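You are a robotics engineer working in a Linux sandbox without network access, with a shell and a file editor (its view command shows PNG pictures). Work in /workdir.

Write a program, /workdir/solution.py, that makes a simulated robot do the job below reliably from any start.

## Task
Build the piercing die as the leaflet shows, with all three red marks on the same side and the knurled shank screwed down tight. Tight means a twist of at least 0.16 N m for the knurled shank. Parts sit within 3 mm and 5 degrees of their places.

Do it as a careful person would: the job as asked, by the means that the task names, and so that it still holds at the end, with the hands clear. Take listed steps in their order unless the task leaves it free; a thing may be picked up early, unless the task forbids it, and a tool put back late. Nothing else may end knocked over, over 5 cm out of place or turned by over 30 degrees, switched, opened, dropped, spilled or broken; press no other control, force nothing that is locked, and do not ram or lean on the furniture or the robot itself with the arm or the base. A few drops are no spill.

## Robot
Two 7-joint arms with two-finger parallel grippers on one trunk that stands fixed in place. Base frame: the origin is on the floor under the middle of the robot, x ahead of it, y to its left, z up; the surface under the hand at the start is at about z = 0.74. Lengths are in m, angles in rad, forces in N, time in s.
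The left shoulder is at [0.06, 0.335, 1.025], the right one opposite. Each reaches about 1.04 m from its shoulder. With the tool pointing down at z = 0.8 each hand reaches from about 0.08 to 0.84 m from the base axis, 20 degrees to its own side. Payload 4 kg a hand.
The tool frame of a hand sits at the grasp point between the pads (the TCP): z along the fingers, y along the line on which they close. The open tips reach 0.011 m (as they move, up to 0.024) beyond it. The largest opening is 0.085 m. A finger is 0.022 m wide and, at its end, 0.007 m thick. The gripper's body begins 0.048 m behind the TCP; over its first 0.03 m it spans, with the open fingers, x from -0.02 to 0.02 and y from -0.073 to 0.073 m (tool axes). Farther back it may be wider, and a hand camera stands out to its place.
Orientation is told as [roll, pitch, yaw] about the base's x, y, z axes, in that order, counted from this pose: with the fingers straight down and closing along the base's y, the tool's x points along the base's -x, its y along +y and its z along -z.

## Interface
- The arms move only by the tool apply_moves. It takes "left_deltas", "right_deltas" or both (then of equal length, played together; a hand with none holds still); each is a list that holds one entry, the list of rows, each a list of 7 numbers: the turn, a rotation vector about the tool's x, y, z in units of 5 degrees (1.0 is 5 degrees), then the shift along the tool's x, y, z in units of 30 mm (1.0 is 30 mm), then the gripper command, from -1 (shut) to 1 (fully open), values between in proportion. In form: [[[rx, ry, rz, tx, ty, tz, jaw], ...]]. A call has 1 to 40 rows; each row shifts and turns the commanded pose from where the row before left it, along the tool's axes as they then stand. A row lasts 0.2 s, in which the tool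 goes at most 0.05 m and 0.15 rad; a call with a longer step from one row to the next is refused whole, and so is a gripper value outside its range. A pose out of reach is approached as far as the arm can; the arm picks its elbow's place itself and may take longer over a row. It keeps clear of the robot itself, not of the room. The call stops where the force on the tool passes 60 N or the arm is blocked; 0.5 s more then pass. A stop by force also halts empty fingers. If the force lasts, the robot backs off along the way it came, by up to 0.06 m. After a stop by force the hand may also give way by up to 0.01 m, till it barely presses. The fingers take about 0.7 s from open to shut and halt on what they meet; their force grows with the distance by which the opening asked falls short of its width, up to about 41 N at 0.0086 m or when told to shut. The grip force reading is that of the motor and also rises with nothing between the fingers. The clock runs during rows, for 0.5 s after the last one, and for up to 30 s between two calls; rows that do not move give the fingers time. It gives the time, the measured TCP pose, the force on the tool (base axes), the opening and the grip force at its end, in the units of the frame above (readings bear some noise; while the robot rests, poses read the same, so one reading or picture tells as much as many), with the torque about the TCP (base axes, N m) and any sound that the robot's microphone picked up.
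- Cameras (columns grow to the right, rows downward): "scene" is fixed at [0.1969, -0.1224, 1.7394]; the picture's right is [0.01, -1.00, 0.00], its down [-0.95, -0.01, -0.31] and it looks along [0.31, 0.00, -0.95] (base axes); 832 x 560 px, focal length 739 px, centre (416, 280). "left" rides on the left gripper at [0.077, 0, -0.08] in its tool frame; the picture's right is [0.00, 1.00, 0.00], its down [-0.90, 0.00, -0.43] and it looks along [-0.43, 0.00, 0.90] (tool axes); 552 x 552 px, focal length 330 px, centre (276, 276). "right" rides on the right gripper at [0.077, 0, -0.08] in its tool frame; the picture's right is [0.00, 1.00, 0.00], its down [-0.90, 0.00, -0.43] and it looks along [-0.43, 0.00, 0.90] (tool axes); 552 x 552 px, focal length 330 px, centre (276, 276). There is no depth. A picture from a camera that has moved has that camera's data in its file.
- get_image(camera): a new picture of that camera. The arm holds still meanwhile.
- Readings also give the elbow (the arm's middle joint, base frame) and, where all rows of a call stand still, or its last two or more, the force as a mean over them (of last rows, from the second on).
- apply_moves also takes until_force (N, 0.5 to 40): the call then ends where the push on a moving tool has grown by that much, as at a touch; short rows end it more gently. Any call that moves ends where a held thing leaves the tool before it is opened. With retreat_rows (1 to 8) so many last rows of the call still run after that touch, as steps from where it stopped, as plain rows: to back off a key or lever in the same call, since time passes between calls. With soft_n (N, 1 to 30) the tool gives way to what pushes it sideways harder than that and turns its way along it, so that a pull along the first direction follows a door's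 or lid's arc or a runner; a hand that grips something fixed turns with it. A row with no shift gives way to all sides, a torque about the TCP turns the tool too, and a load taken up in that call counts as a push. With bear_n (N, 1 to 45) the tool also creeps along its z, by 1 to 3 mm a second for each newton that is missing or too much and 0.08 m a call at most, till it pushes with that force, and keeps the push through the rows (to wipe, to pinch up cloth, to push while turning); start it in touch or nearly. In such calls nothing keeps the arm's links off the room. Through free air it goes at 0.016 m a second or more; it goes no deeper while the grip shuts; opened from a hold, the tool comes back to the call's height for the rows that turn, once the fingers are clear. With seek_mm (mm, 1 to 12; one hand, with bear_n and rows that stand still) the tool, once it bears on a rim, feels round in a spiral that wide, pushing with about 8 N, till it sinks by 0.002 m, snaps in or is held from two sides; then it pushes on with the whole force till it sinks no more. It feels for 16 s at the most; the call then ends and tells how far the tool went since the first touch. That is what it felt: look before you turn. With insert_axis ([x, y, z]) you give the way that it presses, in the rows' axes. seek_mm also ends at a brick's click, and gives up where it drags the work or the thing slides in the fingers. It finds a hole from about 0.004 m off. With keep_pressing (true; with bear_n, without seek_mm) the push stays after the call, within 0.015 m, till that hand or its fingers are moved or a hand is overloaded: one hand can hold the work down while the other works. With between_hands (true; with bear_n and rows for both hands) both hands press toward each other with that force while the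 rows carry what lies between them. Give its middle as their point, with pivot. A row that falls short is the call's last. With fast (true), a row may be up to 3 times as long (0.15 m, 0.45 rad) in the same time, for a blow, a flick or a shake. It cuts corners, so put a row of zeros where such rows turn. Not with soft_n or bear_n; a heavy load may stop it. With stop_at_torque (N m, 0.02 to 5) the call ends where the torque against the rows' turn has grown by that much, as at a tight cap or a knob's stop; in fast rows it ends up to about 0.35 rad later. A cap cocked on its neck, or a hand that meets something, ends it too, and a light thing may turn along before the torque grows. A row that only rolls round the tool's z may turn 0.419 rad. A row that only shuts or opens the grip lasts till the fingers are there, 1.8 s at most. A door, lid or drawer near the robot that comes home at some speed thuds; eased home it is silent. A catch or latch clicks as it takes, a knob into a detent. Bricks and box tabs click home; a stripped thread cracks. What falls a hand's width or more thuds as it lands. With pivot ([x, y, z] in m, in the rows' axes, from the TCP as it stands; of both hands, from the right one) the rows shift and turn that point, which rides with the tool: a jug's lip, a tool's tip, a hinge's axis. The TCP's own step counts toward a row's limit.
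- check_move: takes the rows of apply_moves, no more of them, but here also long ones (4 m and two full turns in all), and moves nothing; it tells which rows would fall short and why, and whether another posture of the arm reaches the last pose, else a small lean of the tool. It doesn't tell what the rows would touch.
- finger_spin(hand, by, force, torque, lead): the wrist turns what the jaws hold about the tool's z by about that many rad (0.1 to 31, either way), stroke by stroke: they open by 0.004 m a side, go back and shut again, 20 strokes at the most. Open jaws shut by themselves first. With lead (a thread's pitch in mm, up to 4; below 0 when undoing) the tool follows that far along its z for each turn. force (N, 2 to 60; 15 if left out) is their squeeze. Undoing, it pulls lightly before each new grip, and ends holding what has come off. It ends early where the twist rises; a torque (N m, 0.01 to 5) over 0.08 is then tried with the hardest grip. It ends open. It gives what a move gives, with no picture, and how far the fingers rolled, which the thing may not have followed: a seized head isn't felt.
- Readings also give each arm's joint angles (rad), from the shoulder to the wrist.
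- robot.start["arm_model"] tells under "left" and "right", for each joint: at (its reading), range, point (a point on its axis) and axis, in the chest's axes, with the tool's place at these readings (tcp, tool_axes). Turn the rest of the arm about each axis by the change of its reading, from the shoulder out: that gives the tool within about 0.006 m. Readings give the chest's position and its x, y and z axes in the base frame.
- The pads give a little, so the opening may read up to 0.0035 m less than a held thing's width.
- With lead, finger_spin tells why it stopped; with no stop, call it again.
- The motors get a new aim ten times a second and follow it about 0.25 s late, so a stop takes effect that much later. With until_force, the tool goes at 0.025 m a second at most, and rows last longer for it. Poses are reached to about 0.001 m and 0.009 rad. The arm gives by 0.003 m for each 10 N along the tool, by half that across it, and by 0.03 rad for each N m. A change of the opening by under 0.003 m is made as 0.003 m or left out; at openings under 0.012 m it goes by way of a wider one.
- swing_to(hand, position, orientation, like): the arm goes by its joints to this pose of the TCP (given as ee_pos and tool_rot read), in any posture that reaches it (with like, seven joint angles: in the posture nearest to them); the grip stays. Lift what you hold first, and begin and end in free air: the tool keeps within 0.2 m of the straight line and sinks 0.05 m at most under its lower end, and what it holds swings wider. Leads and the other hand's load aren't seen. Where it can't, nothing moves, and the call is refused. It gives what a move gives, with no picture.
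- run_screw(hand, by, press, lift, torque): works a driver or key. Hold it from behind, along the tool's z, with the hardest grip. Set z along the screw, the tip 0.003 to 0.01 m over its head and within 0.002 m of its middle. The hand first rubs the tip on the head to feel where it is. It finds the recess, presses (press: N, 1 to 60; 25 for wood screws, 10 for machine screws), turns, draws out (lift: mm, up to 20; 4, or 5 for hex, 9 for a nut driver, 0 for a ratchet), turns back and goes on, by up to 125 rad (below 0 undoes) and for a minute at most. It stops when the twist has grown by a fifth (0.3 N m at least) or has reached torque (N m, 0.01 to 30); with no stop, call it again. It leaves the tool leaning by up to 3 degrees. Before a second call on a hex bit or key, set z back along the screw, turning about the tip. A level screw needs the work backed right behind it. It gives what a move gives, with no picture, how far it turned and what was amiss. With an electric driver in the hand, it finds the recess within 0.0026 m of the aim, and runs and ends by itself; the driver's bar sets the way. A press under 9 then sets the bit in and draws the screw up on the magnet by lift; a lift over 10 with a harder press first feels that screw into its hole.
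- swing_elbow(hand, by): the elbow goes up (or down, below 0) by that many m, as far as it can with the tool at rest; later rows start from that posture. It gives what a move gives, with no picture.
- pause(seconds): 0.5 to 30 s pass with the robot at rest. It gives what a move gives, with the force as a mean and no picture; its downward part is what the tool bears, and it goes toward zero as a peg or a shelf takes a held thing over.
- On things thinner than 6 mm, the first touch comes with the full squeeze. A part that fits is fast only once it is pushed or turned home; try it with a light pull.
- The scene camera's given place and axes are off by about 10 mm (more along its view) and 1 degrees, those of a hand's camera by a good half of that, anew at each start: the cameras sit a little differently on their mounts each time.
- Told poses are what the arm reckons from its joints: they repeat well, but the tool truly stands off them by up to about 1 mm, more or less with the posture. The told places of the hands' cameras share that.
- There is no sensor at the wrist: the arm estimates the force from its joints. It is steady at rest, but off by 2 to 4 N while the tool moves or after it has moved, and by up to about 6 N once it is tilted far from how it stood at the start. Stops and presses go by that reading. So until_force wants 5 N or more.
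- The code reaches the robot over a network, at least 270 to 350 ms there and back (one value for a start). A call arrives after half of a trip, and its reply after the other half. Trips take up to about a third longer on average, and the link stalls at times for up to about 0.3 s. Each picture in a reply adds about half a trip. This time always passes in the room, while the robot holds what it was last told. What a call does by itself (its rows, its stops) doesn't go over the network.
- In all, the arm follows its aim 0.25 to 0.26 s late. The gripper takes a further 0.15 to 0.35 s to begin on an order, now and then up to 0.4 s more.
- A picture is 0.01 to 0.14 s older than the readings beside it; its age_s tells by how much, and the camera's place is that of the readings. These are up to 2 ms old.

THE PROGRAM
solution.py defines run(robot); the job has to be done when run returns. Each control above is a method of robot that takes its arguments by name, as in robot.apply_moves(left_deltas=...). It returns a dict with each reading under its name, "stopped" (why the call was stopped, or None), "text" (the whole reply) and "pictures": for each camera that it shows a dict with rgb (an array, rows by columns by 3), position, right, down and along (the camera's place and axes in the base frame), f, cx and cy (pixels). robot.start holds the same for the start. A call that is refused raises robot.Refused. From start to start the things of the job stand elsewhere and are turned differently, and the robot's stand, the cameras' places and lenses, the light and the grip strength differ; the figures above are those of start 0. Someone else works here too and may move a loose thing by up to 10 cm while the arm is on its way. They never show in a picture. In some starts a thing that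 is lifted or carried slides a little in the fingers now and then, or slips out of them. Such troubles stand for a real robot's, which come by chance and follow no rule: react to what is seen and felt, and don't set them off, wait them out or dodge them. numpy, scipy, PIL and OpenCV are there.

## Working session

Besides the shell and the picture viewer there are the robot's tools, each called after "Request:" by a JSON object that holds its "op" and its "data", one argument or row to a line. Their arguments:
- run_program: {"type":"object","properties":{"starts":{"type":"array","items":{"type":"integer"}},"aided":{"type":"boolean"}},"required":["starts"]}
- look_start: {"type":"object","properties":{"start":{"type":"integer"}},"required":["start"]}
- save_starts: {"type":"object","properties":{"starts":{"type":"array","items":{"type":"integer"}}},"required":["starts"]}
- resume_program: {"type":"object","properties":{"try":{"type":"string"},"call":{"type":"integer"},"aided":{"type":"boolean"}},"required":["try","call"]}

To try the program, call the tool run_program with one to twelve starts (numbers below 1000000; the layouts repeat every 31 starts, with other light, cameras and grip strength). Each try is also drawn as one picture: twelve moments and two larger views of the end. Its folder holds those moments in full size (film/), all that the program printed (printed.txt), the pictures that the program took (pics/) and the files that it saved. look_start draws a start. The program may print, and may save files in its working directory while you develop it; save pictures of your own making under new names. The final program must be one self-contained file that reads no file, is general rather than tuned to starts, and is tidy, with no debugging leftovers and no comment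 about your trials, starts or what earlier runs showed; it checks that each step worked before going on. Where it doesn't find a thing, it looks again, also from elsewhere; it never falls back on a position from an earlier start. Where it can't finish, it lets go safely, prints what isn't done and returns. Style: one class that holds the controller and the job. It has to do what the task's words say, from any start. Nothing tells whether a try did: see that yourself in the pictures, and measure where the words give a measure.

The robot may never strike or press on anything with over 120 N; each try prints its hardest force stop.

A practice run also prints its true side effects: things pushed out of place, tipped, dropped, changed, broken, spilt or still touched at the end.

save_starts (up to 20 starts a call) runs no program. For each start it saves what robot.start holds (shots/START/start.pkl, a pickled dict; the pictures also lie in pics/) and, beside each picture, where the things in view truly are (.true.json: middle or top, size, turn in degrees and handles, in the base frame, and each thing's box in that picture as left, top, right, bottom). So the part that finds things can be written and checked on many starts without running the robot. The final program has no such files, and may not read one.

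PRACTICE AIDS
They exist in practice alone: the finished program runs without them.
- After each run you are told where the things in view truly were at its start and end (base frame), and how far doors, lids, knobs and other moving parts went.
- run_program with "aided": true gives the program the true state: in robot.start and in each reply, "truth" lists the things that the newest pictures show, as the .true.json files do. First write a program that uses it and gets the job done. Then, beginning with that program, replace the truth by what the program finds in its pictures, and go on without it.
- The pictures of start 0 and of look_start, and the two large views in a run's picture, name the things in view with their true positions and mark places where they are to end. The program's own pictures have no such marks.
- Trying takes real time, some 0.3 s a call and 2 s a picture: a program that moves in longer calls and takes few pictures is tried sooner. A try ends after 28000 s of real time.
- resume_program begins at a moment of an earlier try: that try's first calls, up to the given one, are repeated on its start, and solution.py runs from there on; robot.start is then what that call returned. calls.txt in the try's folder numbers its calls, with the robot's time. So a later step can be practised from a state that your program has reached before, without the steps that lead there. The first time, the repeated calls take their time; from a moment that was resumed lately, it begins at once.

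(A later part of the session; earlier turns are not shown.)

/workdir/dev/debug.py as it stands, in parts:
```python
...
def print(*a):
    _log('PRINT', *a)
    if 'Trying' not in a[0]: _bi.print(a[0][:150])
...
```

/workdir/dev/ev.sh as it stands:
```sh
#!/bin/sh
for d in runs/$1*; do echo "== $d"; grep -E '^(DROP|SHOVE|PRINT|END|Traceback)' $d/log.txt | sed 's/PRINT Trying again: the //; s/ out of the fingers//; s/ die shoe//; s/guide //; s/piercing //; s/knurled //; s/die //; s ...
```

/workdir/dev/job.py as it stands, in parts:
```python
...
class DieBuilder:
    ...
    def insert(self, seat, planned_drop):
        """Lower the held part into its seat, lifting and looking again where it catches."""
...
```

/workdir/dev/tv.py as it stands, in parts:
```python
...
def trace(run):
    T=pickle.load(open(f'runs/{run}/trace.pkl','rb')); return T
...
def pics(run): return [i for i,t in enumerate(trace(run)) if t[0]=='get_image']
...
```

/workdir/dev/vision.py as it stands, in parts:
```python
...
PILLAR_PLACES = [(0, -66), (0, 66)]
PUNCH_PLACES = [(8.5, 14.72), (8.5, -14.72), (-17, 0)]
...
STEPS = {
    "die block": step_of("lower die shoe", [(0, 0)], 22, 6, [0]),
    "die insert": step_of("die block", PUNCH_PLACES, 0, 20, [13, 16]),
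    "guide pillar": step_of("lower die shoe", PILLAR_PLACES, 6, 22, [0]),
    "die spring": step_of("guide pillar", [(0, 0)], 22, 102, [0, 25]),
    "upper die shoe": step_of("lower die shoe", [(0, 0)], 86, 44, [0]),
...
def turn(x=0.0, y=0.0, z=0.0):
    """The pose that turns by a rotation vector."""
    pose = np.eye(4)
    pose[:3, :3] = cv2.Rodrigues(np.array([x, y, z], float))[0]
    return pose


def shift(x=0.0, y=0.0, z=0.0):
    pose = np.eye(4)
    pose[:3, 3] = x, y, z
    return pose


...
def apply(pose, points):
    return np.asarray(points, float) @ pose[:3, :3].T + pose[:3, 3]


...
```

Request:
{"op": "run_program", "data": {
  "starts": [64,65,72,73,74,75,76,77,78,79,80,93],
  "aided": false
}}

```text
start 64: the program ran to its end; ended at 720 s after 257 calls; force stops 0; side effects: none; picture: runs/027_start64/film.png
truly, at the start (base frame, m): guide pillar middle [0.742, 0.189, 0.806], turned -123.0 degrees; die spring middle [0.67, 0.078, 0.789], turned -123.0 degrees; guide bush middle [0.685, 0.226, 0.774], turned -123.0 degrees; guide pillar middle [0.709, 0.139, 0.806], turned -123.0 degrees; die spring middle [0.613, 0.115, 0.789], turned -123.0 degrees; guide bush middle [0.648, 0.169, 0.774], turned -123.0 degrees; die block middle [0.456, -0.304, 0.774], turned -75.0 degrees; die insert middle [0.516, -0.273, 0.774], turned -75.0 degrees; piercing punch middle [0.562, -0.26, 0.77], turned -75.0 degrees; die insert middle [0.528, -0.319, 0.774], turned -75.0 degrees; piercing punch middle [0.574, -0.307, 0.77], turned -75.0 degrees; die insert middle [0.541, -0.366, 0.774], turned -75.0 degrees; piercing punch middle [0.587, -0.353, 0.77], turned -75.0 degrees; upper die shoe middle [0.721, -0.1, 0.77], turned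 -93.0 degrees; knurled shank middle [0.765, -0.392, 0.769], turned -11.0 degrees; punch board middle [0.518, -0.345, 0.752], turned -75.0 degrees
truly, at the end (base frame, m): guide pillar middle [0.58, -0.167, 0.808], turned -149.0 degrees; guide bush middle [0.58, -0.167, 0.842], turned -163.0 degrees; guide pillar middle [0.58, -0.034, 0.808], turned -135.0 degrees; guide bush middle [0.58, -0.035, 0.842], turned -136.0 degrees; die block middle [0.58, -0.1, 0.772], turned -90.0 degrees; piercing punch middle [0.588, -0.116, 0.83], turned -76.0 degrees; die insert middle [0.563, -0.1, 0.772], turned -77.0 degrees; piercing punch middle [0.563, -0.101, 0.83], turned -79.0 degrees; piercing punch middle [0.589, -0.086, 0.83], turned -15.0 degrees; upper die shoe middle [0.58, -0.101, 0.836], turned -90.0 degrees; knurled shank middle [0.58, -0.101, 0.867], turned 19.0 degrees; punch board middle [0.518, -0.345, 0.752], turned -75.0 degrees
The die is built and the shank is tight.

start 65: the program ran to its end; ended at 714 s after 256 calls; force stops 0; side effects: none; picture: runs/027_start65/film.png
truly, at the start (base frame, m): guide pillar middle [0.571, 0.342, 0.806], turned -64.0 degrees; die spring middle [0.628, 0.223, 0.789], turned -64.0 degrees; guide bush middle [0.51, 0.313, 0.774], turned -64.0 degrees; guide pillar middle [0.597, 0.288, 0.806], turned -64.0 degrees; die spring middle [0.567, 0.194, 0.789], turned -64.0 degrees; guide bush middle [0.539, 0.251, 0.774], turned -64.0 degrees; die block middle [0.631, -0.204, 0.774], turned -83.0 degrees; die insert middle [0.694, -0.181, 0.774], turned -83.0 degrees; piercing punch middle [0.742, -0.174, 0.77], turned -83.0 degrees; die insert middle [0.7, -0.228, 0.774], turned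 -83.0 degrees; piercing punch middle [0.748, -0.222, 0.77], turned -83.0 degrees; die insert middle [0.707, -0.276, 0.774], turned -83.0 degrees; piercing punch middle [0.754, -0.27, 0.77], turned -83.0 degrees; upper die shoe middle [0.801, -0.01, 0.77], turned -101.0 degrees; knurled shank middle [0.55, -0.281, 0.769], turned -85.0 degrees; pillar board middle [0.571, 0.264, 0.75], turned -64.0 degrees
truly, at the end (base frame, m): guide pillar middle [0.63, -0.066, 0.808], turned -89.0 degrees; die spring middle [0.63, 0.066, 0.797], turned -89.0 degrees; guide bush middle [0.63, -0.066, 0.842], turned -90.0 degrees; guide pillar middle [0.63, 0.066, 0.808], turned -90.0 degrees; die spring middle [0.63, -0.066, 0.797], turned -75.0 degrees; guide bush middle [0.63, 0.066, 0.842], turned -90.0 degrees; die block middle [0.63, 0.0, 0.772], turned -90.0 degrees; die insert middle [0.638, -0.015, 0.772], turned -59.0 degrees; piercing punch middle [0.638, -0.014, 0.83], turned -57.0 degrees; die insert middle [0.613, 0.0, 0.772], turned -90.0 degrees; piercing punch middle [0.613, 0.001, 0.83], turned -91.0 degrees; die insert middle [0.638, 0.015, 0.772], turned -32.0 degrees; upper die shoe middle [0.63, 0.001, 0.836], turned -90.0 degrees; knurled shank middle [0.63, 0.001, 0.867], turned -64.0 degrees; pillar board middle [0.571, 0.264, 0.75], turned -64.0 degrees; punch board middle [0.687, -0.252, 0.752], turned -83.0 degrees
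The die is built and the shank is tight.

start 72: the program ran to its end; ended at 694 s after 252 calls; force stops 0; side effects: none; picture: runs/027_start72/film.png
truly, at the start (base frame, m): guide pillar middle [0.65, 0.279, 0.806], turned -126.0 degrees; die spring middle [0.572, 0.172, 0.789], turned -126.0 degrees; guide bush middle [0.595, 0.319, 0.774], turned -126.0 degrees; guide pillar middle [0.615, 0.23, 0.806], turned -126.0 degrees; die spring middle [0.517, 0.212, 0.789], turned -126.0 degrees; guide bush middle [0.555, 0.264, 0.774], turned -126.0 degrees; die block middle [0.543, -0.2, 0.774], turned -121.0 degrees; die insert middle [0.607, -0.221, 0.774], turned -121.0 degrees; piercing punch middle [0.648, -0.246, 0.77], turned -121.0 degrees; die insert middle [0.582, -0.262, 0.774], turned -121.0 degrees; piercing punch middle [0.624, -0.287, 0.77], turned -121.0 degrees; die insert middle [0.558, -0.303, 0.774], turned -121.0 degrees; piercing punch middle [0.599, -0.328, 0.77], turned -121.0 degrees; upper die shoe middle [0.717, 0.002, 0.77], turned -89.0 degrees; knurled shank middle [0.76, -0.297, 0.769], turned -176.0 degrees; punch board middle [0.557, -0.273, 0.752], turned -121.0 degrees
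truly, at the end (base frame, m): guide pillar middle [0.58, -0.066, 0.808], turned -168.0 degrees; guide bush middle [0.58, -0.067, 0.842], turned -164.0 degrees; guide pillar middle [0.58, 0.066, 0.808], turned -150.0 degrees; die spring middle [0.58, -0.066, 0.797], turned -151.0 degrees; guide bush middle [0.58, 0.066, 0.842], turned -150.0 degrees; die block middle [0.58, 0.0, 0.772], turned -90.0 degrees; upper die shoe middle [0.58, -0.001, 0.836], turned -90.0 degrees; knurled shank middle [0.58, -0.001, 0.867], turned 177.0 degrees; punch board middle [0.557, -0.273, 0.752], turned -121.0 degrees; pillar board middle [0.581, 0.242, 0.75], turned -126.0 degrees
The die is built and the shank is tight.

start 73: the program ran to its end; ended at 785 s after 273 calls; force stops 0; side effects: none; picture: runs/027_start73/film.png
truly, at the start (base frame, m): guide pillar middle [0.712, 0.27, 0.806], turned -75.0 degrees; die spring middle [0.745, 0.142, 0.789], turned -75.0 degrees; guide bush middle [0.646, 0.253, 0.774], turned -75.0 degrees; guide pillar middle [0.727, 0.212, 0.806], turned -75.0 degrees; die spring middle [0.68, 0.125, 0.789], turned -75.0 degrees; guide bush middle [0.664, 0.187, 0.774], turned -75.0 degrees; die block middle [0.497, -0.263, 0.774], turned -104.0 degrees; die insert middle [0.565, -0.265, 0.774], turned -104.0 degrees; piercing punch middle [0.612, -0.277, 0.77], turned -104.0 degrees; die insert middle [0.553, -0.312, 0.774], turned -104.0 degrees; piercing punch middle [0.6, -0.324, 0.77], turned -104.0 degrees; die insert middle [0.541, -0.358, 0.774], turned -104.0 degrees; piercing punch middle [0.588, -0.37, 0.77], turned -104.0 degrees; upper die shoe middle [0.71, -0.056, 0.77], turned -90.0 degrees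; knurled shank middle [0.764, -0.327, 0.769], turned -170.0 degrees; punch board middle [0.532, -0.329, 0.752], turned -104.0 degrees
truly, at the end (base frame, m): guide pillar middle [0.58, -0.116, 0.808], turned -120.0 degrees; die spring middle [0.581, 0.016, 0.797], turned -107.0 degrees; guide bush middle [0.58, -0.117, 0.842], turned -105.0 degrees; guide pillar middle [0.58, 0.016, 0.808], turned -90.0 degrees; die spring middle [0.579, -0.117, 0.797], turned -105.0 degrees; guide bush middle [0.58, 0.015, 0.842], turned -91.0 degrees; die block middle [0.58, -0.05, 0.772], turned -90.0 degrees; piercing punch middle [0.588, -0.066, 0.83], turned -74.0 degrees; die insert middle [0.563, -0.05, 0.772], turned -104.0 degrees; upper die shoe middle [0.58, -0.051, 0.836], turned -91.0 degrees; knurled shank middle [0.58, -0.051, 0.867], turned 177.0 degrees; punch board middle [0.532, -0.329, 0.752], turned -104.0 degrees
The die is built and the shank is tight.

start 74: the program ran to its end; ended at 676 s after 261 calls; force stops 0; side effects: none; picture: runs/027_start74/film.png
truly, at the start (base frame, m): guide pillar middle [0.493, 0.344, 0.806], turned -57.0 degrees; die spring middle [0.564, 0.233, 0.789], turned -57.0 degrees; guide bush middle [0.436, 0.307, 0.774], turned -57.0 degrees; guide pillar middle [0.525, 0.293, 0.806], turned -57.0 degrees; die spring middle [0.507, 0.196, 0.789], turned -57.0 degrees; guide bush middle [0.472, 0.25, 0.774], turned -57.0 degrees; die block middle [0.571, -0.191, 0.774], turned -86.0 degrees; die insert middle [0.635, -0.172, 0.774], turned -86.0 degrees; piercing punch middle [0.683, -0.168, 0.77], turned -86.0 degrees; die insert middle [0.639, -0.22, 0.774], turned -86.0 degrees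; piercing punch middle [0.687, -0.216, 0.77], turned -86.0 degrees; die insert middle [0.642, -0.267, 0.774], turned -86.0 degrees; piercing punch middle [0.69, -0.264, 0.77], turned -86.0 degrees; upper die shoe middle [0.721, 0.02, 0.77], turned -81.0 degrees; knurled shank middle [0.443, -0.209, 0.769], turned -99.0 degrees; pillar board middle [0.502, 0.267, 0.75], turned -57.0 degrees
truly, at the end (base frame, m): guide pillar middle [0.581, -0.066, 0.808], turned -100.0 degrees; die spring middle [0.58, 0.066, 0.797], turned -74.0 degrees; guide bush middle [0.582, -0.066, 0.842], turned -104.0 degrees; guide pillar middle [0.579, 0.066, 0.808], turned -77.0 degrees; die spring middle [0.58, -0.066, 0.797], turned -90.0 degrees; guide bush middle [0.579, 0.066, 0.842], turned -75.0 degrees; die block middle [0.58, 0.0, 0.772], turned -90.0 degrees; piercing punch middle [0.589, -0.014, 0.83], turned -73.0 degrees; upper die shoe middle [0.58, 0.0, 0.836], turned -89.0 degrees; knurled shank middle [0.58, 0.0, 0.867], turned -81.0 degrees; pillar board middle [0.502, 0.267, 0.75], turned -57.0 degrees; punch board middle [0.624, -0.243, 0.752], turned -86.0 degrees
The die is built and the shank is tight.

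start 75: the program ran to its end; ended at 787 s after 284 calls; force stops 0; side effects: none; picture: runs/027_start75/film.png
truly, at the start (base frame, m): guide pillar middle [0.741, 0.239, 0.806], turned -102.0 degrees; die spring middle [0.714, 0.11, 0.789], turned -102.0 degrees; guide bush middle [0.674, 0.253, 0.774], turned -102.0 degrees; guide pillar middle [0.728, 0.18, 0.806], turned -102.0 degrees; die spring middle [0.647, 0.123, 0.789], turned -102.0 degrees; guide bush middle [0.66, 0.186, 0.774], turned -102.0 degrees; die block middle [0.541, -0.257, 0.774], turned -84.0 degrees; die insert middle [0.605, -0.235, 0.774], turned -84.0 degrees; piercing punch middle [0.652, -0.23, 0.77], turned -84.0 degrees; die insert middle [0.61, -0.283, 0.774], turned -84.0 degrees; piercing punch middle [0.658, -0.277, 0.77], turned -84.0 degrees; die insert middle [0.615, -0.33, 0.774], turned -84.0 degrees; piercing punch middle [0.663, -0.325, 0.77], turned -84.0 degrees; upper die shoe middle [0.765, -0.068, 0.77], turned -100.0 degrees; knurled shank middle [0.79, -0.28, 0.769], turned 175.0 degrees; pillar board middle [0.693, 0.177, 0.75], turned -102.0 degrees
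truly, at the end (base frame, m): guide pillar middle [0.631, -0.117, 0.808], turned -135.0 degrees; guide bush middle [0.632, -0.117, 0.842], turned -134.0 degrees; guide pillar middle [0.629, 0.016, 0.808], turned -121.0 degrees; die spring middle [0.631, -0.117, 0.797], turned -120.0 degrees; guide bush middle [0.629, 0.016, 0.842], turned -119.0 degrees; die block middle [0.63, -0.05, 0.772], turned -90.0 degrees; piercing punch middle [0.639, -0.065, 0.83], turned -58.0 degrees; piercing punch middle [0.613, -0.051, 0.83], turned -100.0 degrees; piercing punch middle [0.638, -0.036, 0.83], turned -29.0 degrees; upper die shoe middle [0.63, -0.051, 0.836], turned -88.0 degrees; knurled shank middle [0.63, -0.051, 0.867], turned 178.0 degrees; punch board middle [0.596, -0.306, 0.752], turned -84.0 degrees
The die is built and the shank is tight.

start 76: the program ran to its end; ended at 732 s after 260 calls; force stops 0; side effects: none; picture: runs/027_start76/film.png
truly, at the start (base frame, m): guide pillar middle [0.625, 0.241, 0.806], turned -126.0 degrees; die spring middle [0.548, 0.134, 0.789], turned -126.0 degrees; guide bush middle [0.57, 0.281, 0.774], turned -126.0 degrees; guide pillar middle [0.59, 0.193, 0.806], turned -126.0 degrees; die spring middle [0.493, 0.174, 0.789], turned -126.0 degrees; guide bush middle [0.53, 0.226, 0.774], turned -126.0 degrees; die block middle [0.604, -0.235, 0.774], turned -99.0 degrees; die insert middle [0.672, -0.231, 0.774], turned -99.0 degrees; piercing punch middle [0.719, -0.239, 0.77], turned -99.0 degrees; die insert middle [0.664, -0.278, 0.774], turned -99.0 degrees; piercing punch middle [0.711, -0.286, 0.77], turned -99.0 degrees; die insert middle [0.656, -0.326, 0.774], turned -99.0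 degrees; piercing punch middle [0.703, -0.334, 0.77], turned -99.0 degrees; upper die shoe middle [0.748, -0.048, 0.77], turned -88.0 degrees; knurled shank middle [0.497, -0.443, 0.762], turned -95.0 degrees; punch board middle [0.645, -0.298, 0.752], turned -99.0 degrees
truly, at the end (base frame, m): guide pillar middle [0.631, -0.116, 0.808], turned -166.0 degrees; guide bush middle [0.631, -0.116, 0.842], turned -163.0 degrees; guide pillar middle [0.63, 0.016, 0.808], turned -135.0 degrees; guide bush middle [0.629, 0.016, 0.842], turned -137.0 degrees; die block middle [0.63, -0.05, 0.772], turned -90.0 degrees; piercing punch middle [0.639, -0.065, 0.83], turned -61.0 degrees; die insert middle [0.613, -0.05, 0.772], turned -106.0 degrees; upper die shoe middle [0.63, -0.05, 0.836], turned -89.0 degrees; knurled shank middle [0.63, -0.05, 0.867], turned 110.0 degrees; punch board middle [0.645, -0.298, 0.752], turned -99.0 degrees; pillar board middle [0.556, 0.204, 0.75], turned -126.0 degrees
The die is built and the shank is tight.

start 77: the program ran to its end; ended at 767 s after 272 calls; force stops 0; side effects: none; picture: runs/027_start77/film.png
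truly, at the start (base frame, m): guide pillar middle [0.519, 0.324, 0.806], turned -69.0 degrees; die spring middle [0.565, 0.201, 0.789], turned -69.0 degrees; guide bush middle [0.455, 0.3, 0.774], turned -69.0 degrees; guide pillar middle [0.54, 0.268, 0.806], turned -69.0 degrees; die spring middle [0.502, 0.177, 0.789], turned -69.0 degrees; guide bush middle [0.479, 0.236, 0.774], turned -69.0 degrees; die block middle [0.506, -0.17, 0.774], turned -96.0 degrees; die insert middle [0.573, -0.162, 0.774], turned -96.0 degrees; piercing punch middle [0.621, -0.167, 0.77], turned -96.0 degrees; die insert middle [0.568, -0.21, 0.774], turned -96.0 degrees; piercing punch middle [0.616, -0.214, 0.77], turned -96.0 degrees; die insert middle [0.564, -0.257, 0.774], turned -96.0 degrees; piercing punch middle [0.611, -0.262, 0.77], turned -96.0 degrees; upper die shoe middle [0.745, -0.068, 0.77], turned -98.0 degrees; knurled shank middle [0.74, -0.242, 0.769], turned 80.0 degrees; pillar board middle [0.512, 0.247, 0.75], turned -69.0 degrees
truly, at the end (base frame, m): guide pillar middle [0.63, -0.066, 0.808], turned -90.0 degrees; die spring middle [0.63, 0.066, 0.797], turned -89.0 degrees; guide bush middle [0.631, -0.066, 0.842], turned -90.0 degrees; guide pillar middle [0.63, 0.066, 0.808], turned -90.0 degrees; die spring middle [0.63, -0.067, 0.797], turned -80.0 degrees; guide bush middle [0.63, 0.066, 0.842], turned -89.0 degrees; die block middle [0.63, 0.0, 0.772], turned -90.0 degrees; upper die shoe middle [0.63, 0.0, 0.836], turned -89.0 degrees; knurled shank middle [0.63, 0.0, 0.867], turned 57.0 degrees; pillar board middle [0.512, 0.247, 0.75], turned -69.0 degrees; punch board middle [0.55, -0.23, 0.752], turned -96.0 degrees
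The die is built and the shank is tight.

start 78: the program ran to its end; ended at 664 s after 253 calls; force stops 0; side effects: none; picture: runs/027_start78/film.png
truly, at the start (base frame, m): guide pillar middle [0.586, 0.386, 0.806], turned -71.0 degrees; die spring middle [0.629, 0.261, 0.789], turned -71.0 degrees; guide bush middle [0.521, 0.364, 0.774], turned -71.0 degrees; guide pillar middle [0.605, 0.329, 0.806], turned -71.0 degrees; die spring middle [0.565, 0.239, 0.789], turned -71.0 degrees; guide bush middle [0.544, 0.299, 0.774], turned -71.0 degrees; die block middle [0.542, -0.144, 0.774], turned -83.0 degrees; die insert middle [0.605, -0.121, 0.774], turned -83.0 degrees; piercing punch middle [0.653, -0.115, 0.77], turned -83.0 degrees; die insert middle [0.611, -0.169, 0.774], turned -83.0 degrees; piercing punch middle [0.659, -0.163, 0.77], turned -83.0 degrees; die insert middle [0.617, -0.216, 0.774], turned -83.0 degrees; piercing punch middle [0.665, -0.21, 0.77], turned -83.0 degrees; upper die shoe middle [0.66, 0.08, 0.77], turned -95.0 degrees; knurled shank middle [0.407, -0.082, 0.769], turned -45.0 degrees; pillar board middle [0.577, 0.309, 0.75], turned -71.0 degrees
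truly, at the end (base frame, m): guide pillar middle [0.53, -0.016, 0.808], turned -104.0 degrees; die spring middle [0.531, 0.116, 0.797], turned -90.0 degrees; guide bush middle [0.53, -0.016, 0.842], turned -103.0 degrees; guide pillar middle [0.53, 0.116, 0.808], turned -105.0 degrees; die spring middle [0.53, -0.016, 0.797], turned -90.0 degrees; guide bush middle [0.53, 0.116, 0.842], turned -90.0 degrees; die block middle [0.53, 0.05, 0.772], turned -90.0 degrees; die insert middle [0.513, 0.05, 0.772], turned -104.0 degrees; upper die shoe middle [0.53, 0.05, 0.836], turned -90.0 degrees; knurled shank middle [0.53, 0.05, 0.867], turned -64.0 degrees; pillar board middle [0.577, 0.309, 0.75], turned -71.0 degrees; punch board middle [0.598, -0.192, 0.752], turned -83.0 degrees
The die is built and the shank is tight.

start 79: the program ran to its end; ended at 762 s after 272 calls; force stops 0; side effects: none; picture: runs/027_start79/film.png
truly, at the start (base frame, m): guide pillar middle [0.674, 0.328, 0.806], turned -69.0 degrees; die spring middle [0.721, 0.204, 0.789], turned -69.0 degrees; guide bush middle [0.61, 0.303, 0.774], turned -69.0 degrees; guide pillar middle [0.695, 0.272, 0.806], turned -69.0 degrees; die spring middle [0.657, 0.18, 0.789], turned -69.0 degrees; guide bush middle [0.634, 0.24, 0.774], turned -69.0 degrees; die block middle [0.664, -0.168, 0.774], turned -89.0 degrees; die insert middle [0.73, -0.152, 0.774], turned -89.0 degrees; piercing punch middle [0.778, -0.151, 0.77], turned -89.0 degrees; die insert middle [0.731, -0.2, 0.774], turned -89.0 degrees; piercing punch middle [0.779, -0.199, 0.77], turned -89.0 degrees; die insert middle [0.732, -0.248, 0.774], turned -89.0 degrees; piercing punch middle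 [0.78, -0.247, 0.77], turned -89.0 degrees; upper die shoe middle [0.797, 0.014, 0.77], turned -88.0 degrees; knurled shank middle [0.563, -0.282, 0.769], turned -142.0 degrees; pillar board middle [0.667, 0.25, 0.75], turned -69.0 degrees
truly, at the end (base frame, m): guide pillar middle [0.663, -0.061, 0.808], turned -106.0 degrees; die spring middle [0.664, 0.071, 0.797], turned -91.0 degrees; guide bush middle [0.663, -0.06, 0.842], turned -91.0 degrees; guide pillar middle [0.665, 0.071, 0.808], turned -90.0 degrees; die spring middle [0.662, -0.06, 0.797], turned -91.0 degrees; guide bush middle [0.664, 0.072, 0.842], turned -69.0 degrees; die block middle [0.664, 0.005, 0.772], turned -91.0 degrees; die insert middle [0.672, -0.009, 0.772], turned -75.0 degrees; piercing punch middle [0.672, -0.009, 0.83], turned -75.0 degrees; piercing punch middle [0.672, 0.02, 0.83], turned -45.0 degrees; die insert middle [0.672, 0.02, 0.772], turned -31.0 degrees; upper die shoe middle [0.663, 0.006, 0.836], turned -91.0 degrees; knurled shank middle [0.663, 0.006, 0.867], turned -121.0 degrees; pillar board middle [0.667, 0.25, 0.75], turned -69.0 degrees
The die is built and the shank is tight.

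start 80: the program ran to its end; ended at 660 s after 254 calls; force stops 0; side effects: none; picture: runs/027_start80/film.png
truly, at the start (base frame, m): guide pillar middle [0.451, 0.311, 0.806], turned -80.0 degrees; die spring middle [0.474, 0.181, 0.789], turned -80.0 degrees; guide bush middle [0.384, 0.299, 0.774], turned -80.0 degrees; guide pillar middle [0.462, 0.252, 0.806], turned -80.0 degrees; die spring middle [0.408, 0.169, 0.789], turned -80.0 degrees; guide bush middle [0.396, 0.232, 0.774], turned -80.0 degrees; die block middle [0.538, -0.22, 0.774], turned -88.0 degrees; die insert middle [0.603, -0.202, 0.774], turned -88.0 degrees; piercing punch middle [0.651, -0.2, 0.77], turned -88.0 degrees; die insert middle [0.605, -0.25, 0.774], turned -88.0 degrees; piercing punch middle [0.653, -0.248, 0.77], turned -88.0 degrees; die insert middle [0.607, -0.298, 0.774], turned -88.0 degrees; piercing punch middle [0.655, -0.296, 0.77], turned -88.0 degrees; upper die shoe middle [0.69, 0.057, 0.77], turned -71.0 degrees; knurled shank middle [0.346, -0.253, 0.769], turned -63.0 degrees; lower die shoe middle [0.53, 0.0, 0.754], turned -90.0 degrees
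truly, at the end (base frame, m): guide pillar middle [0.53, -0.066, 0.808], turned -121.0 degrees; die spring middle [0.53, 0.066, 0.797], turned -88.0 degrees; guide bush middle [0.531, -0.066, 0.842], turned -120.0 degrees; guide pillar middle [0.53, 0.066, 0.808], turned -104.0 degrees; die spring middle [0.53, -0.066, 0.797], turned -104.0 degrees; guide bush middle [0.529, 0.066, 0.842], turned -89.0 degrees; die block middle [0.53, 0.0, 0.772], turned -90.0 degrees; die insert middle [0.513, 0.0, 0.772], turned -88.0 degrees; upper die shoe middle [0.53, 0.0, 0.836], turned -89.0 degrees; knurled shank middle [0.53, 0.0, 0.867], turned -63.0 degrees; pillar board middle [0.43, 0.236, 0.75], turned -80.0 degrees; punch board middle [0.59, -0.273, 0.752], turned -88.0 degrees
The die is built and the shank is tight.

start 93: the program ran to its end; ended at 704 s after 256 calls; force stops 0; side effects: none; picture: runs/027_start93/film.png
truly, at the start (base frame, m): guide pillar middle [0.497, 0.197, 0.806], turned -100.0 degrees; die spring middle [0.473, 0.067, 0.789], turned -100.0 degrees; guide bush middle [0.43, 0.209, 0.774], turned -100.0 degrees; guide pillar middle [0.486, 0.138, 0.806], turned -100.0 degrees; die spring middle [0.406, 0.079, 0.789], turned -100.0 degrees; guide bush middle [0.418, 0.142, 0.774], turned -100.0 degrees; die block middle [0.461, -0.261, 0.774], turned -97.0 degrees; die insert middle [0.528, -0.255, 0.774], turned -97.0 degrees; piercing punch middle [0.576, -0.26, 0.77], turned -97.0 degrees; die insert middle [0.522, -0.302, 0.774], turned -97.0 degrees; piercing punch middle [0.57, -0.308, 0.77], turned -97.0 degrees; die insert middle [0.516, -0.35, 0.774], turned -97.0 degrees; piercing punch middle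 [0.564, -0.356, 0.77], turned -97.0 degrees; upper die shoe middle [0.666, -0.05, 0.77], turned -113.0 degrees; knurled shank middle [0.511, -0.51, 0.769], turned 22.0 degrees; punch board middle [0.503, -0.322, 0.752], turned -97.0 degrees
truly, at the end (base frame, m): guide pillar middle [0.529, -0.167, 0.808], turned -135.0 degrees; guide bush middle [0.529, -0.167, 0.842], turned -136.0 degrees; guide pillar middle [0.531, -0.034, 0.808], turned -106.0 degrees; die spring middle [0.529, -0.166, 0.797], turned -136.0 degrees; guide bush middle [0.532, -0.035, 0.842], turned -122.0 degrees; die block middle [0.53, -0.1, 0.772], turned -90.0 degrees; die insert middle [0.513, -0.1, 0.772], turned -106.0 degrees; upper die shoe middle [0.53, -0.101, 0.836], turned -92.0 degrees; knurled shank middle [0.53, -0.101, 0.867], turned 55.0 degrees; punch board middle [0.503, -0.322, 0.752], turned -97.0 degrees; pillar board middle [0.451, 0.134, 0.75], turned -100.0 degrees
The die is built and the shank is tight.
```

```bash
cd /workdir; sh dev/ev.sh 027 | grep -v '^$' | paste - - | cut -c9-200; cat > dev/t28.py <<'E'
import sys; sys.path.insert(0,'dev')
from tv import *
for d in sorted(sum((glob.glob(f'runs/{p}*') for p in sys.argv[1:]),[])):
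    run=d[5:]
    try: T=trace(run)
    except Exception: continue
    sp=[i for i,t in enumerate(T) if t[0]=='finger_spin']
    if not sp: continue
    base=None
    for i,t in enumerate(T):
        if isinstance(t[2],dict):
            for x in t[2].get('truth') or []:
                if x['name']=='lower die shoe': base=x
    if base is None: print(run,'nobase'); continue
    B=shift(*np.multiply(base['centre'],1e3))@turn(z=np.radians(base['yaw']+90))
    out=[]
    for i in ([k for k in pics(run) if k<sp[0]][-1],pics(run)[-1]):
        o={}
        for x in T[i][2].get('truth') or []:
            if x['name'] in STEPS:
                p=apply(inverse(B),np.multiply(x['centre'],1e3))[:2]
                e=min(norm(p-q) for q in PILLAR_PLACES+PUNCH_PLACES+[(0,0)])
                k=x['name'].split()[-1]; o[k]=max(o.get(k,0),round(float(e),1))
                if k=='shoe': o['yaw']=x['yaw']-base['yaw']
        out.append(o)
    print(run,*out)
print(base)
E
python dev/t28.py 016 017 023 | tr -d "'"
```

```text
027_start64	PRINT The is built and the shank is tight.|END t 720.0 cpu 44|
027_start65	PRINT The is built and the shank is tight.|END t 714.1 cpu 50|
027_start72	PRINT The is built and the shank is tight.|END t 693.5 cpu 44|
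027_start73	spring is not where it was.|PRINT The is built and the shank is tight.|END t 784.7 cpu 62|
027_start74	PRINT The is built and the shank is tight.|END t 676.1 cpu 42|
027_start75	upper slipped.|bush slipped.|PRINT The is built and the shank is tight.|END t 787.0 cpu 54|
027_start76	PRINT The is built and the shank is tight.|END t 731.6 cpu 40|
027_start77	spring is not where it was.|PRINT The is built and the shank is tight.|END t 766.5 cpu 50|
027_start78	PRINT The is built and the shank is tight.|END t 664.1 cpu 41|
027_start79	spring slipped.|PRINT The is built and the shank is tight.|END t 762.2 cpu 51|
027_start80	PRINT The is built and the shank is tight.|END t 660.2 cpu 41|
027_start93	PRINT The is built and the shank is tight.|END t 704.3 cpu 53|
 3 23:22:08 UTC 2027	
016_start34 {pillar: 0, spring: 1.0, bush: 0, block: 0, insert: 0.6, punch: 0.9, shoe: 0, yaw: 0.0, shank: 0} {pillar: 0, spring: 1.0, bush: 1.0, block: 0, insert: 0.6, punch: 1.0, shoe: 1.4, yaw: 1.0, shank: 1.4}
016_start37 {pillar: 0, spring: 1.0, bush: 1.0, block: 0, insert: 1.0, punch: 1.0, shoe: 1.0, yaw: 0.0, shank: 1.0} {pillar: 0, spring: 0, bush: 0, block: 0, insert: 1.0, punch: 0.6, shoe: 0, yaw: 0.0, shank: 0}
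016_start39 {pillar: 0, spring: 1.4, bush: 0, block: 0, insert: 0.9, punch: 1.4, shoe: 1.4, yaw: 0.0, shank: 1.4} {pillar: 1.0, spring: 0, bush: 1.0, block: 0, insert: 0.9, punch: 0.9, shoe: 0, yaw: 1.0, shank: 0}
016_start48 {pillar: 0.2, spring: 0.2, bush: 0.8, block: 0, insert: 0.9, punch: 0.8, shoe: 1.0, yaw: 0.0, shank: 1.0} {pillar: 1.2, spring: 0.2, bush: 1.2, block: 0, insert: 0.9, punch: 1.3, shoe: 0, yaw: 1.0, shank: 0}
016_start54 {pillar: 0, spring: 0, bush: 0, block: 0, insert: 0.9, punch: 0.6, shoe: 0, yaw: 0.0, shank: 0} {pillar: 0, spring: 0, bush: 1.0, block: 0, insert: 0.9, punch: 0.6, shoe: 0, yaw: 1.0, shank: 0}
016_start56 {pillar: 1.0, spring: 0, bush: 1.0, block: 0, insert: 0.9, punch: 1.0, shoe: 1.0, yaw: 0.0, shank: 1.0} {pillar: 1.0, spring: 1.0, bush: 1.0, block: 0, insert: 0.9, punch: 0.6, shoe: 0, yaw: 1.0, shank: 0}
016_start57 {pillar: 0, spring: 1.0, bush: 0, block: 0, insert: 0.6, punch: 0.9, shoe: 0, yaw: 0.0, shank: 0} {pillar: 0, spring: 1.0, bush: 0, block: 0, insert: 0.6, punch: 1.4, shoe: 0, yaw: 0.0, shank: 0}
016_start61 {pillar: 0, spring: 1.0, bush: 0, block: 0, insert: 1.0, punch: 1.0, shoe: 1.0, yaw: 0.0, shank: 1.0} {pillar: 0, spring: 1.0, bush: 1.4, block: 0, insert: 1.0, punch: 1.4, shoe: 1.0, yaw: 1.0, shank: 1.0}
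017_start35 {pillar: 0, spring: 1.0, bush: 1.0, block: 0, punch: 0.6, shoe: 1.0, yaw: 0.0, shank: 1.0} {pillar: 0, spring: 0, bush: 0, block: 0, insert: 1.0, punch: 0.9, shoe: 0, yaw: 0.0, shank: 0}
017_start36 {pillar: 1.2, spring: 1.0, bush: 1.0, block: 0, insert: 1.2, punch: 0.9, shoe: 1.0, yaw: 0.0, shank: 1.0} {pillar: 1.2, spring: 0.8, bush: 1.2, block: 0, insert: 1.2, punch: 0.9, shoe: 1.0, yaw: 0.0, shank: 1.0}
017_start38 {} {pillar: 0, spring: 0, bush: 1.0, block: 1.0, insert: 1.0, punch: 0.6, shoe: 0, yaw: 0.0, shank: 0}
017_start40 {pillar: 0, spring: 1.0, bush: 1.0, block: 0, insert: 0.6, punch: 1.0, shoe: 1.0, yaw: 0.0, shank: 1.0} {pillar: 0, spring: 0, bush: 0, block: 0, insert: 0.6, punch: 0.9, shoe: 0, yaw: 0.0, shank: 0}
017_start41 {pillar: 0, spring: 1.0, bush: 1.0, block: 0, insert: 0.6, punch: 1.0, shoe: 0, yaw: 0.0, shank: 0} {pillar: 0, spring: 0, bush: 1.0, block: 0, insert: 0.6, punch: 1.0, shoe: 0, yaw: 1.0, shank: 0}
023_start46 {pillar: 1.3, spring: 1.2, bush: 1.3, block: 0, insert: 1.1, punch: 2.0, shoe: 1.4, yaw: 1.0, shank: 1.4} {pillar: 1.2, spring: 1.0, bush: 1.3, block: 0, insert: 1.1, punch: 1.6, shoe: 1.0, yaw: 0.0, shank: 1.0}
023_start49 {pillar: 1.2, spring: 1.5, bush: 1.2, block: 0, insert: 0.8, punch: 1.0, shoe: 1.0, yaw: 1.0, shank: 1.4} {punch: 1.6, shoe: 1.4, yaw: 1.0, shank: 1.4}
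023_start50 {pillar: 1.0, spring: 1.4, bush: 1.0, block: 0, insert: 1.0, punch: 1.7, shoe: 1.0, yaw: 0.0, shank: 1.0} {pillar: 1.0, spring: 0, bush: 1.0, block: 0, insert: 1.0, punch: 1.0, shoe: 0, yaw: 1.0, shank: 0}
023_start55 {pillar: 0, spring: 1.0, bush: 0, block: 0, insert: 0.6, punch: 1.0, shoe: 0, yaw: 0.0, shank: 0} {pillar: 1.0, spring: 1.0, bush: 1.4, block: 0, insert: 0.6, punch: 1.8, shoe: 1.0, yaw: -2.0, shank: 1.0}
{name: lower die shoe, centre: [0.53, -0.05, 0.754], size: [0.184, 0.104, 0.028], yaw: -90.0, tilt: 0, foot_top_z: [0.74, 0.768]}
```

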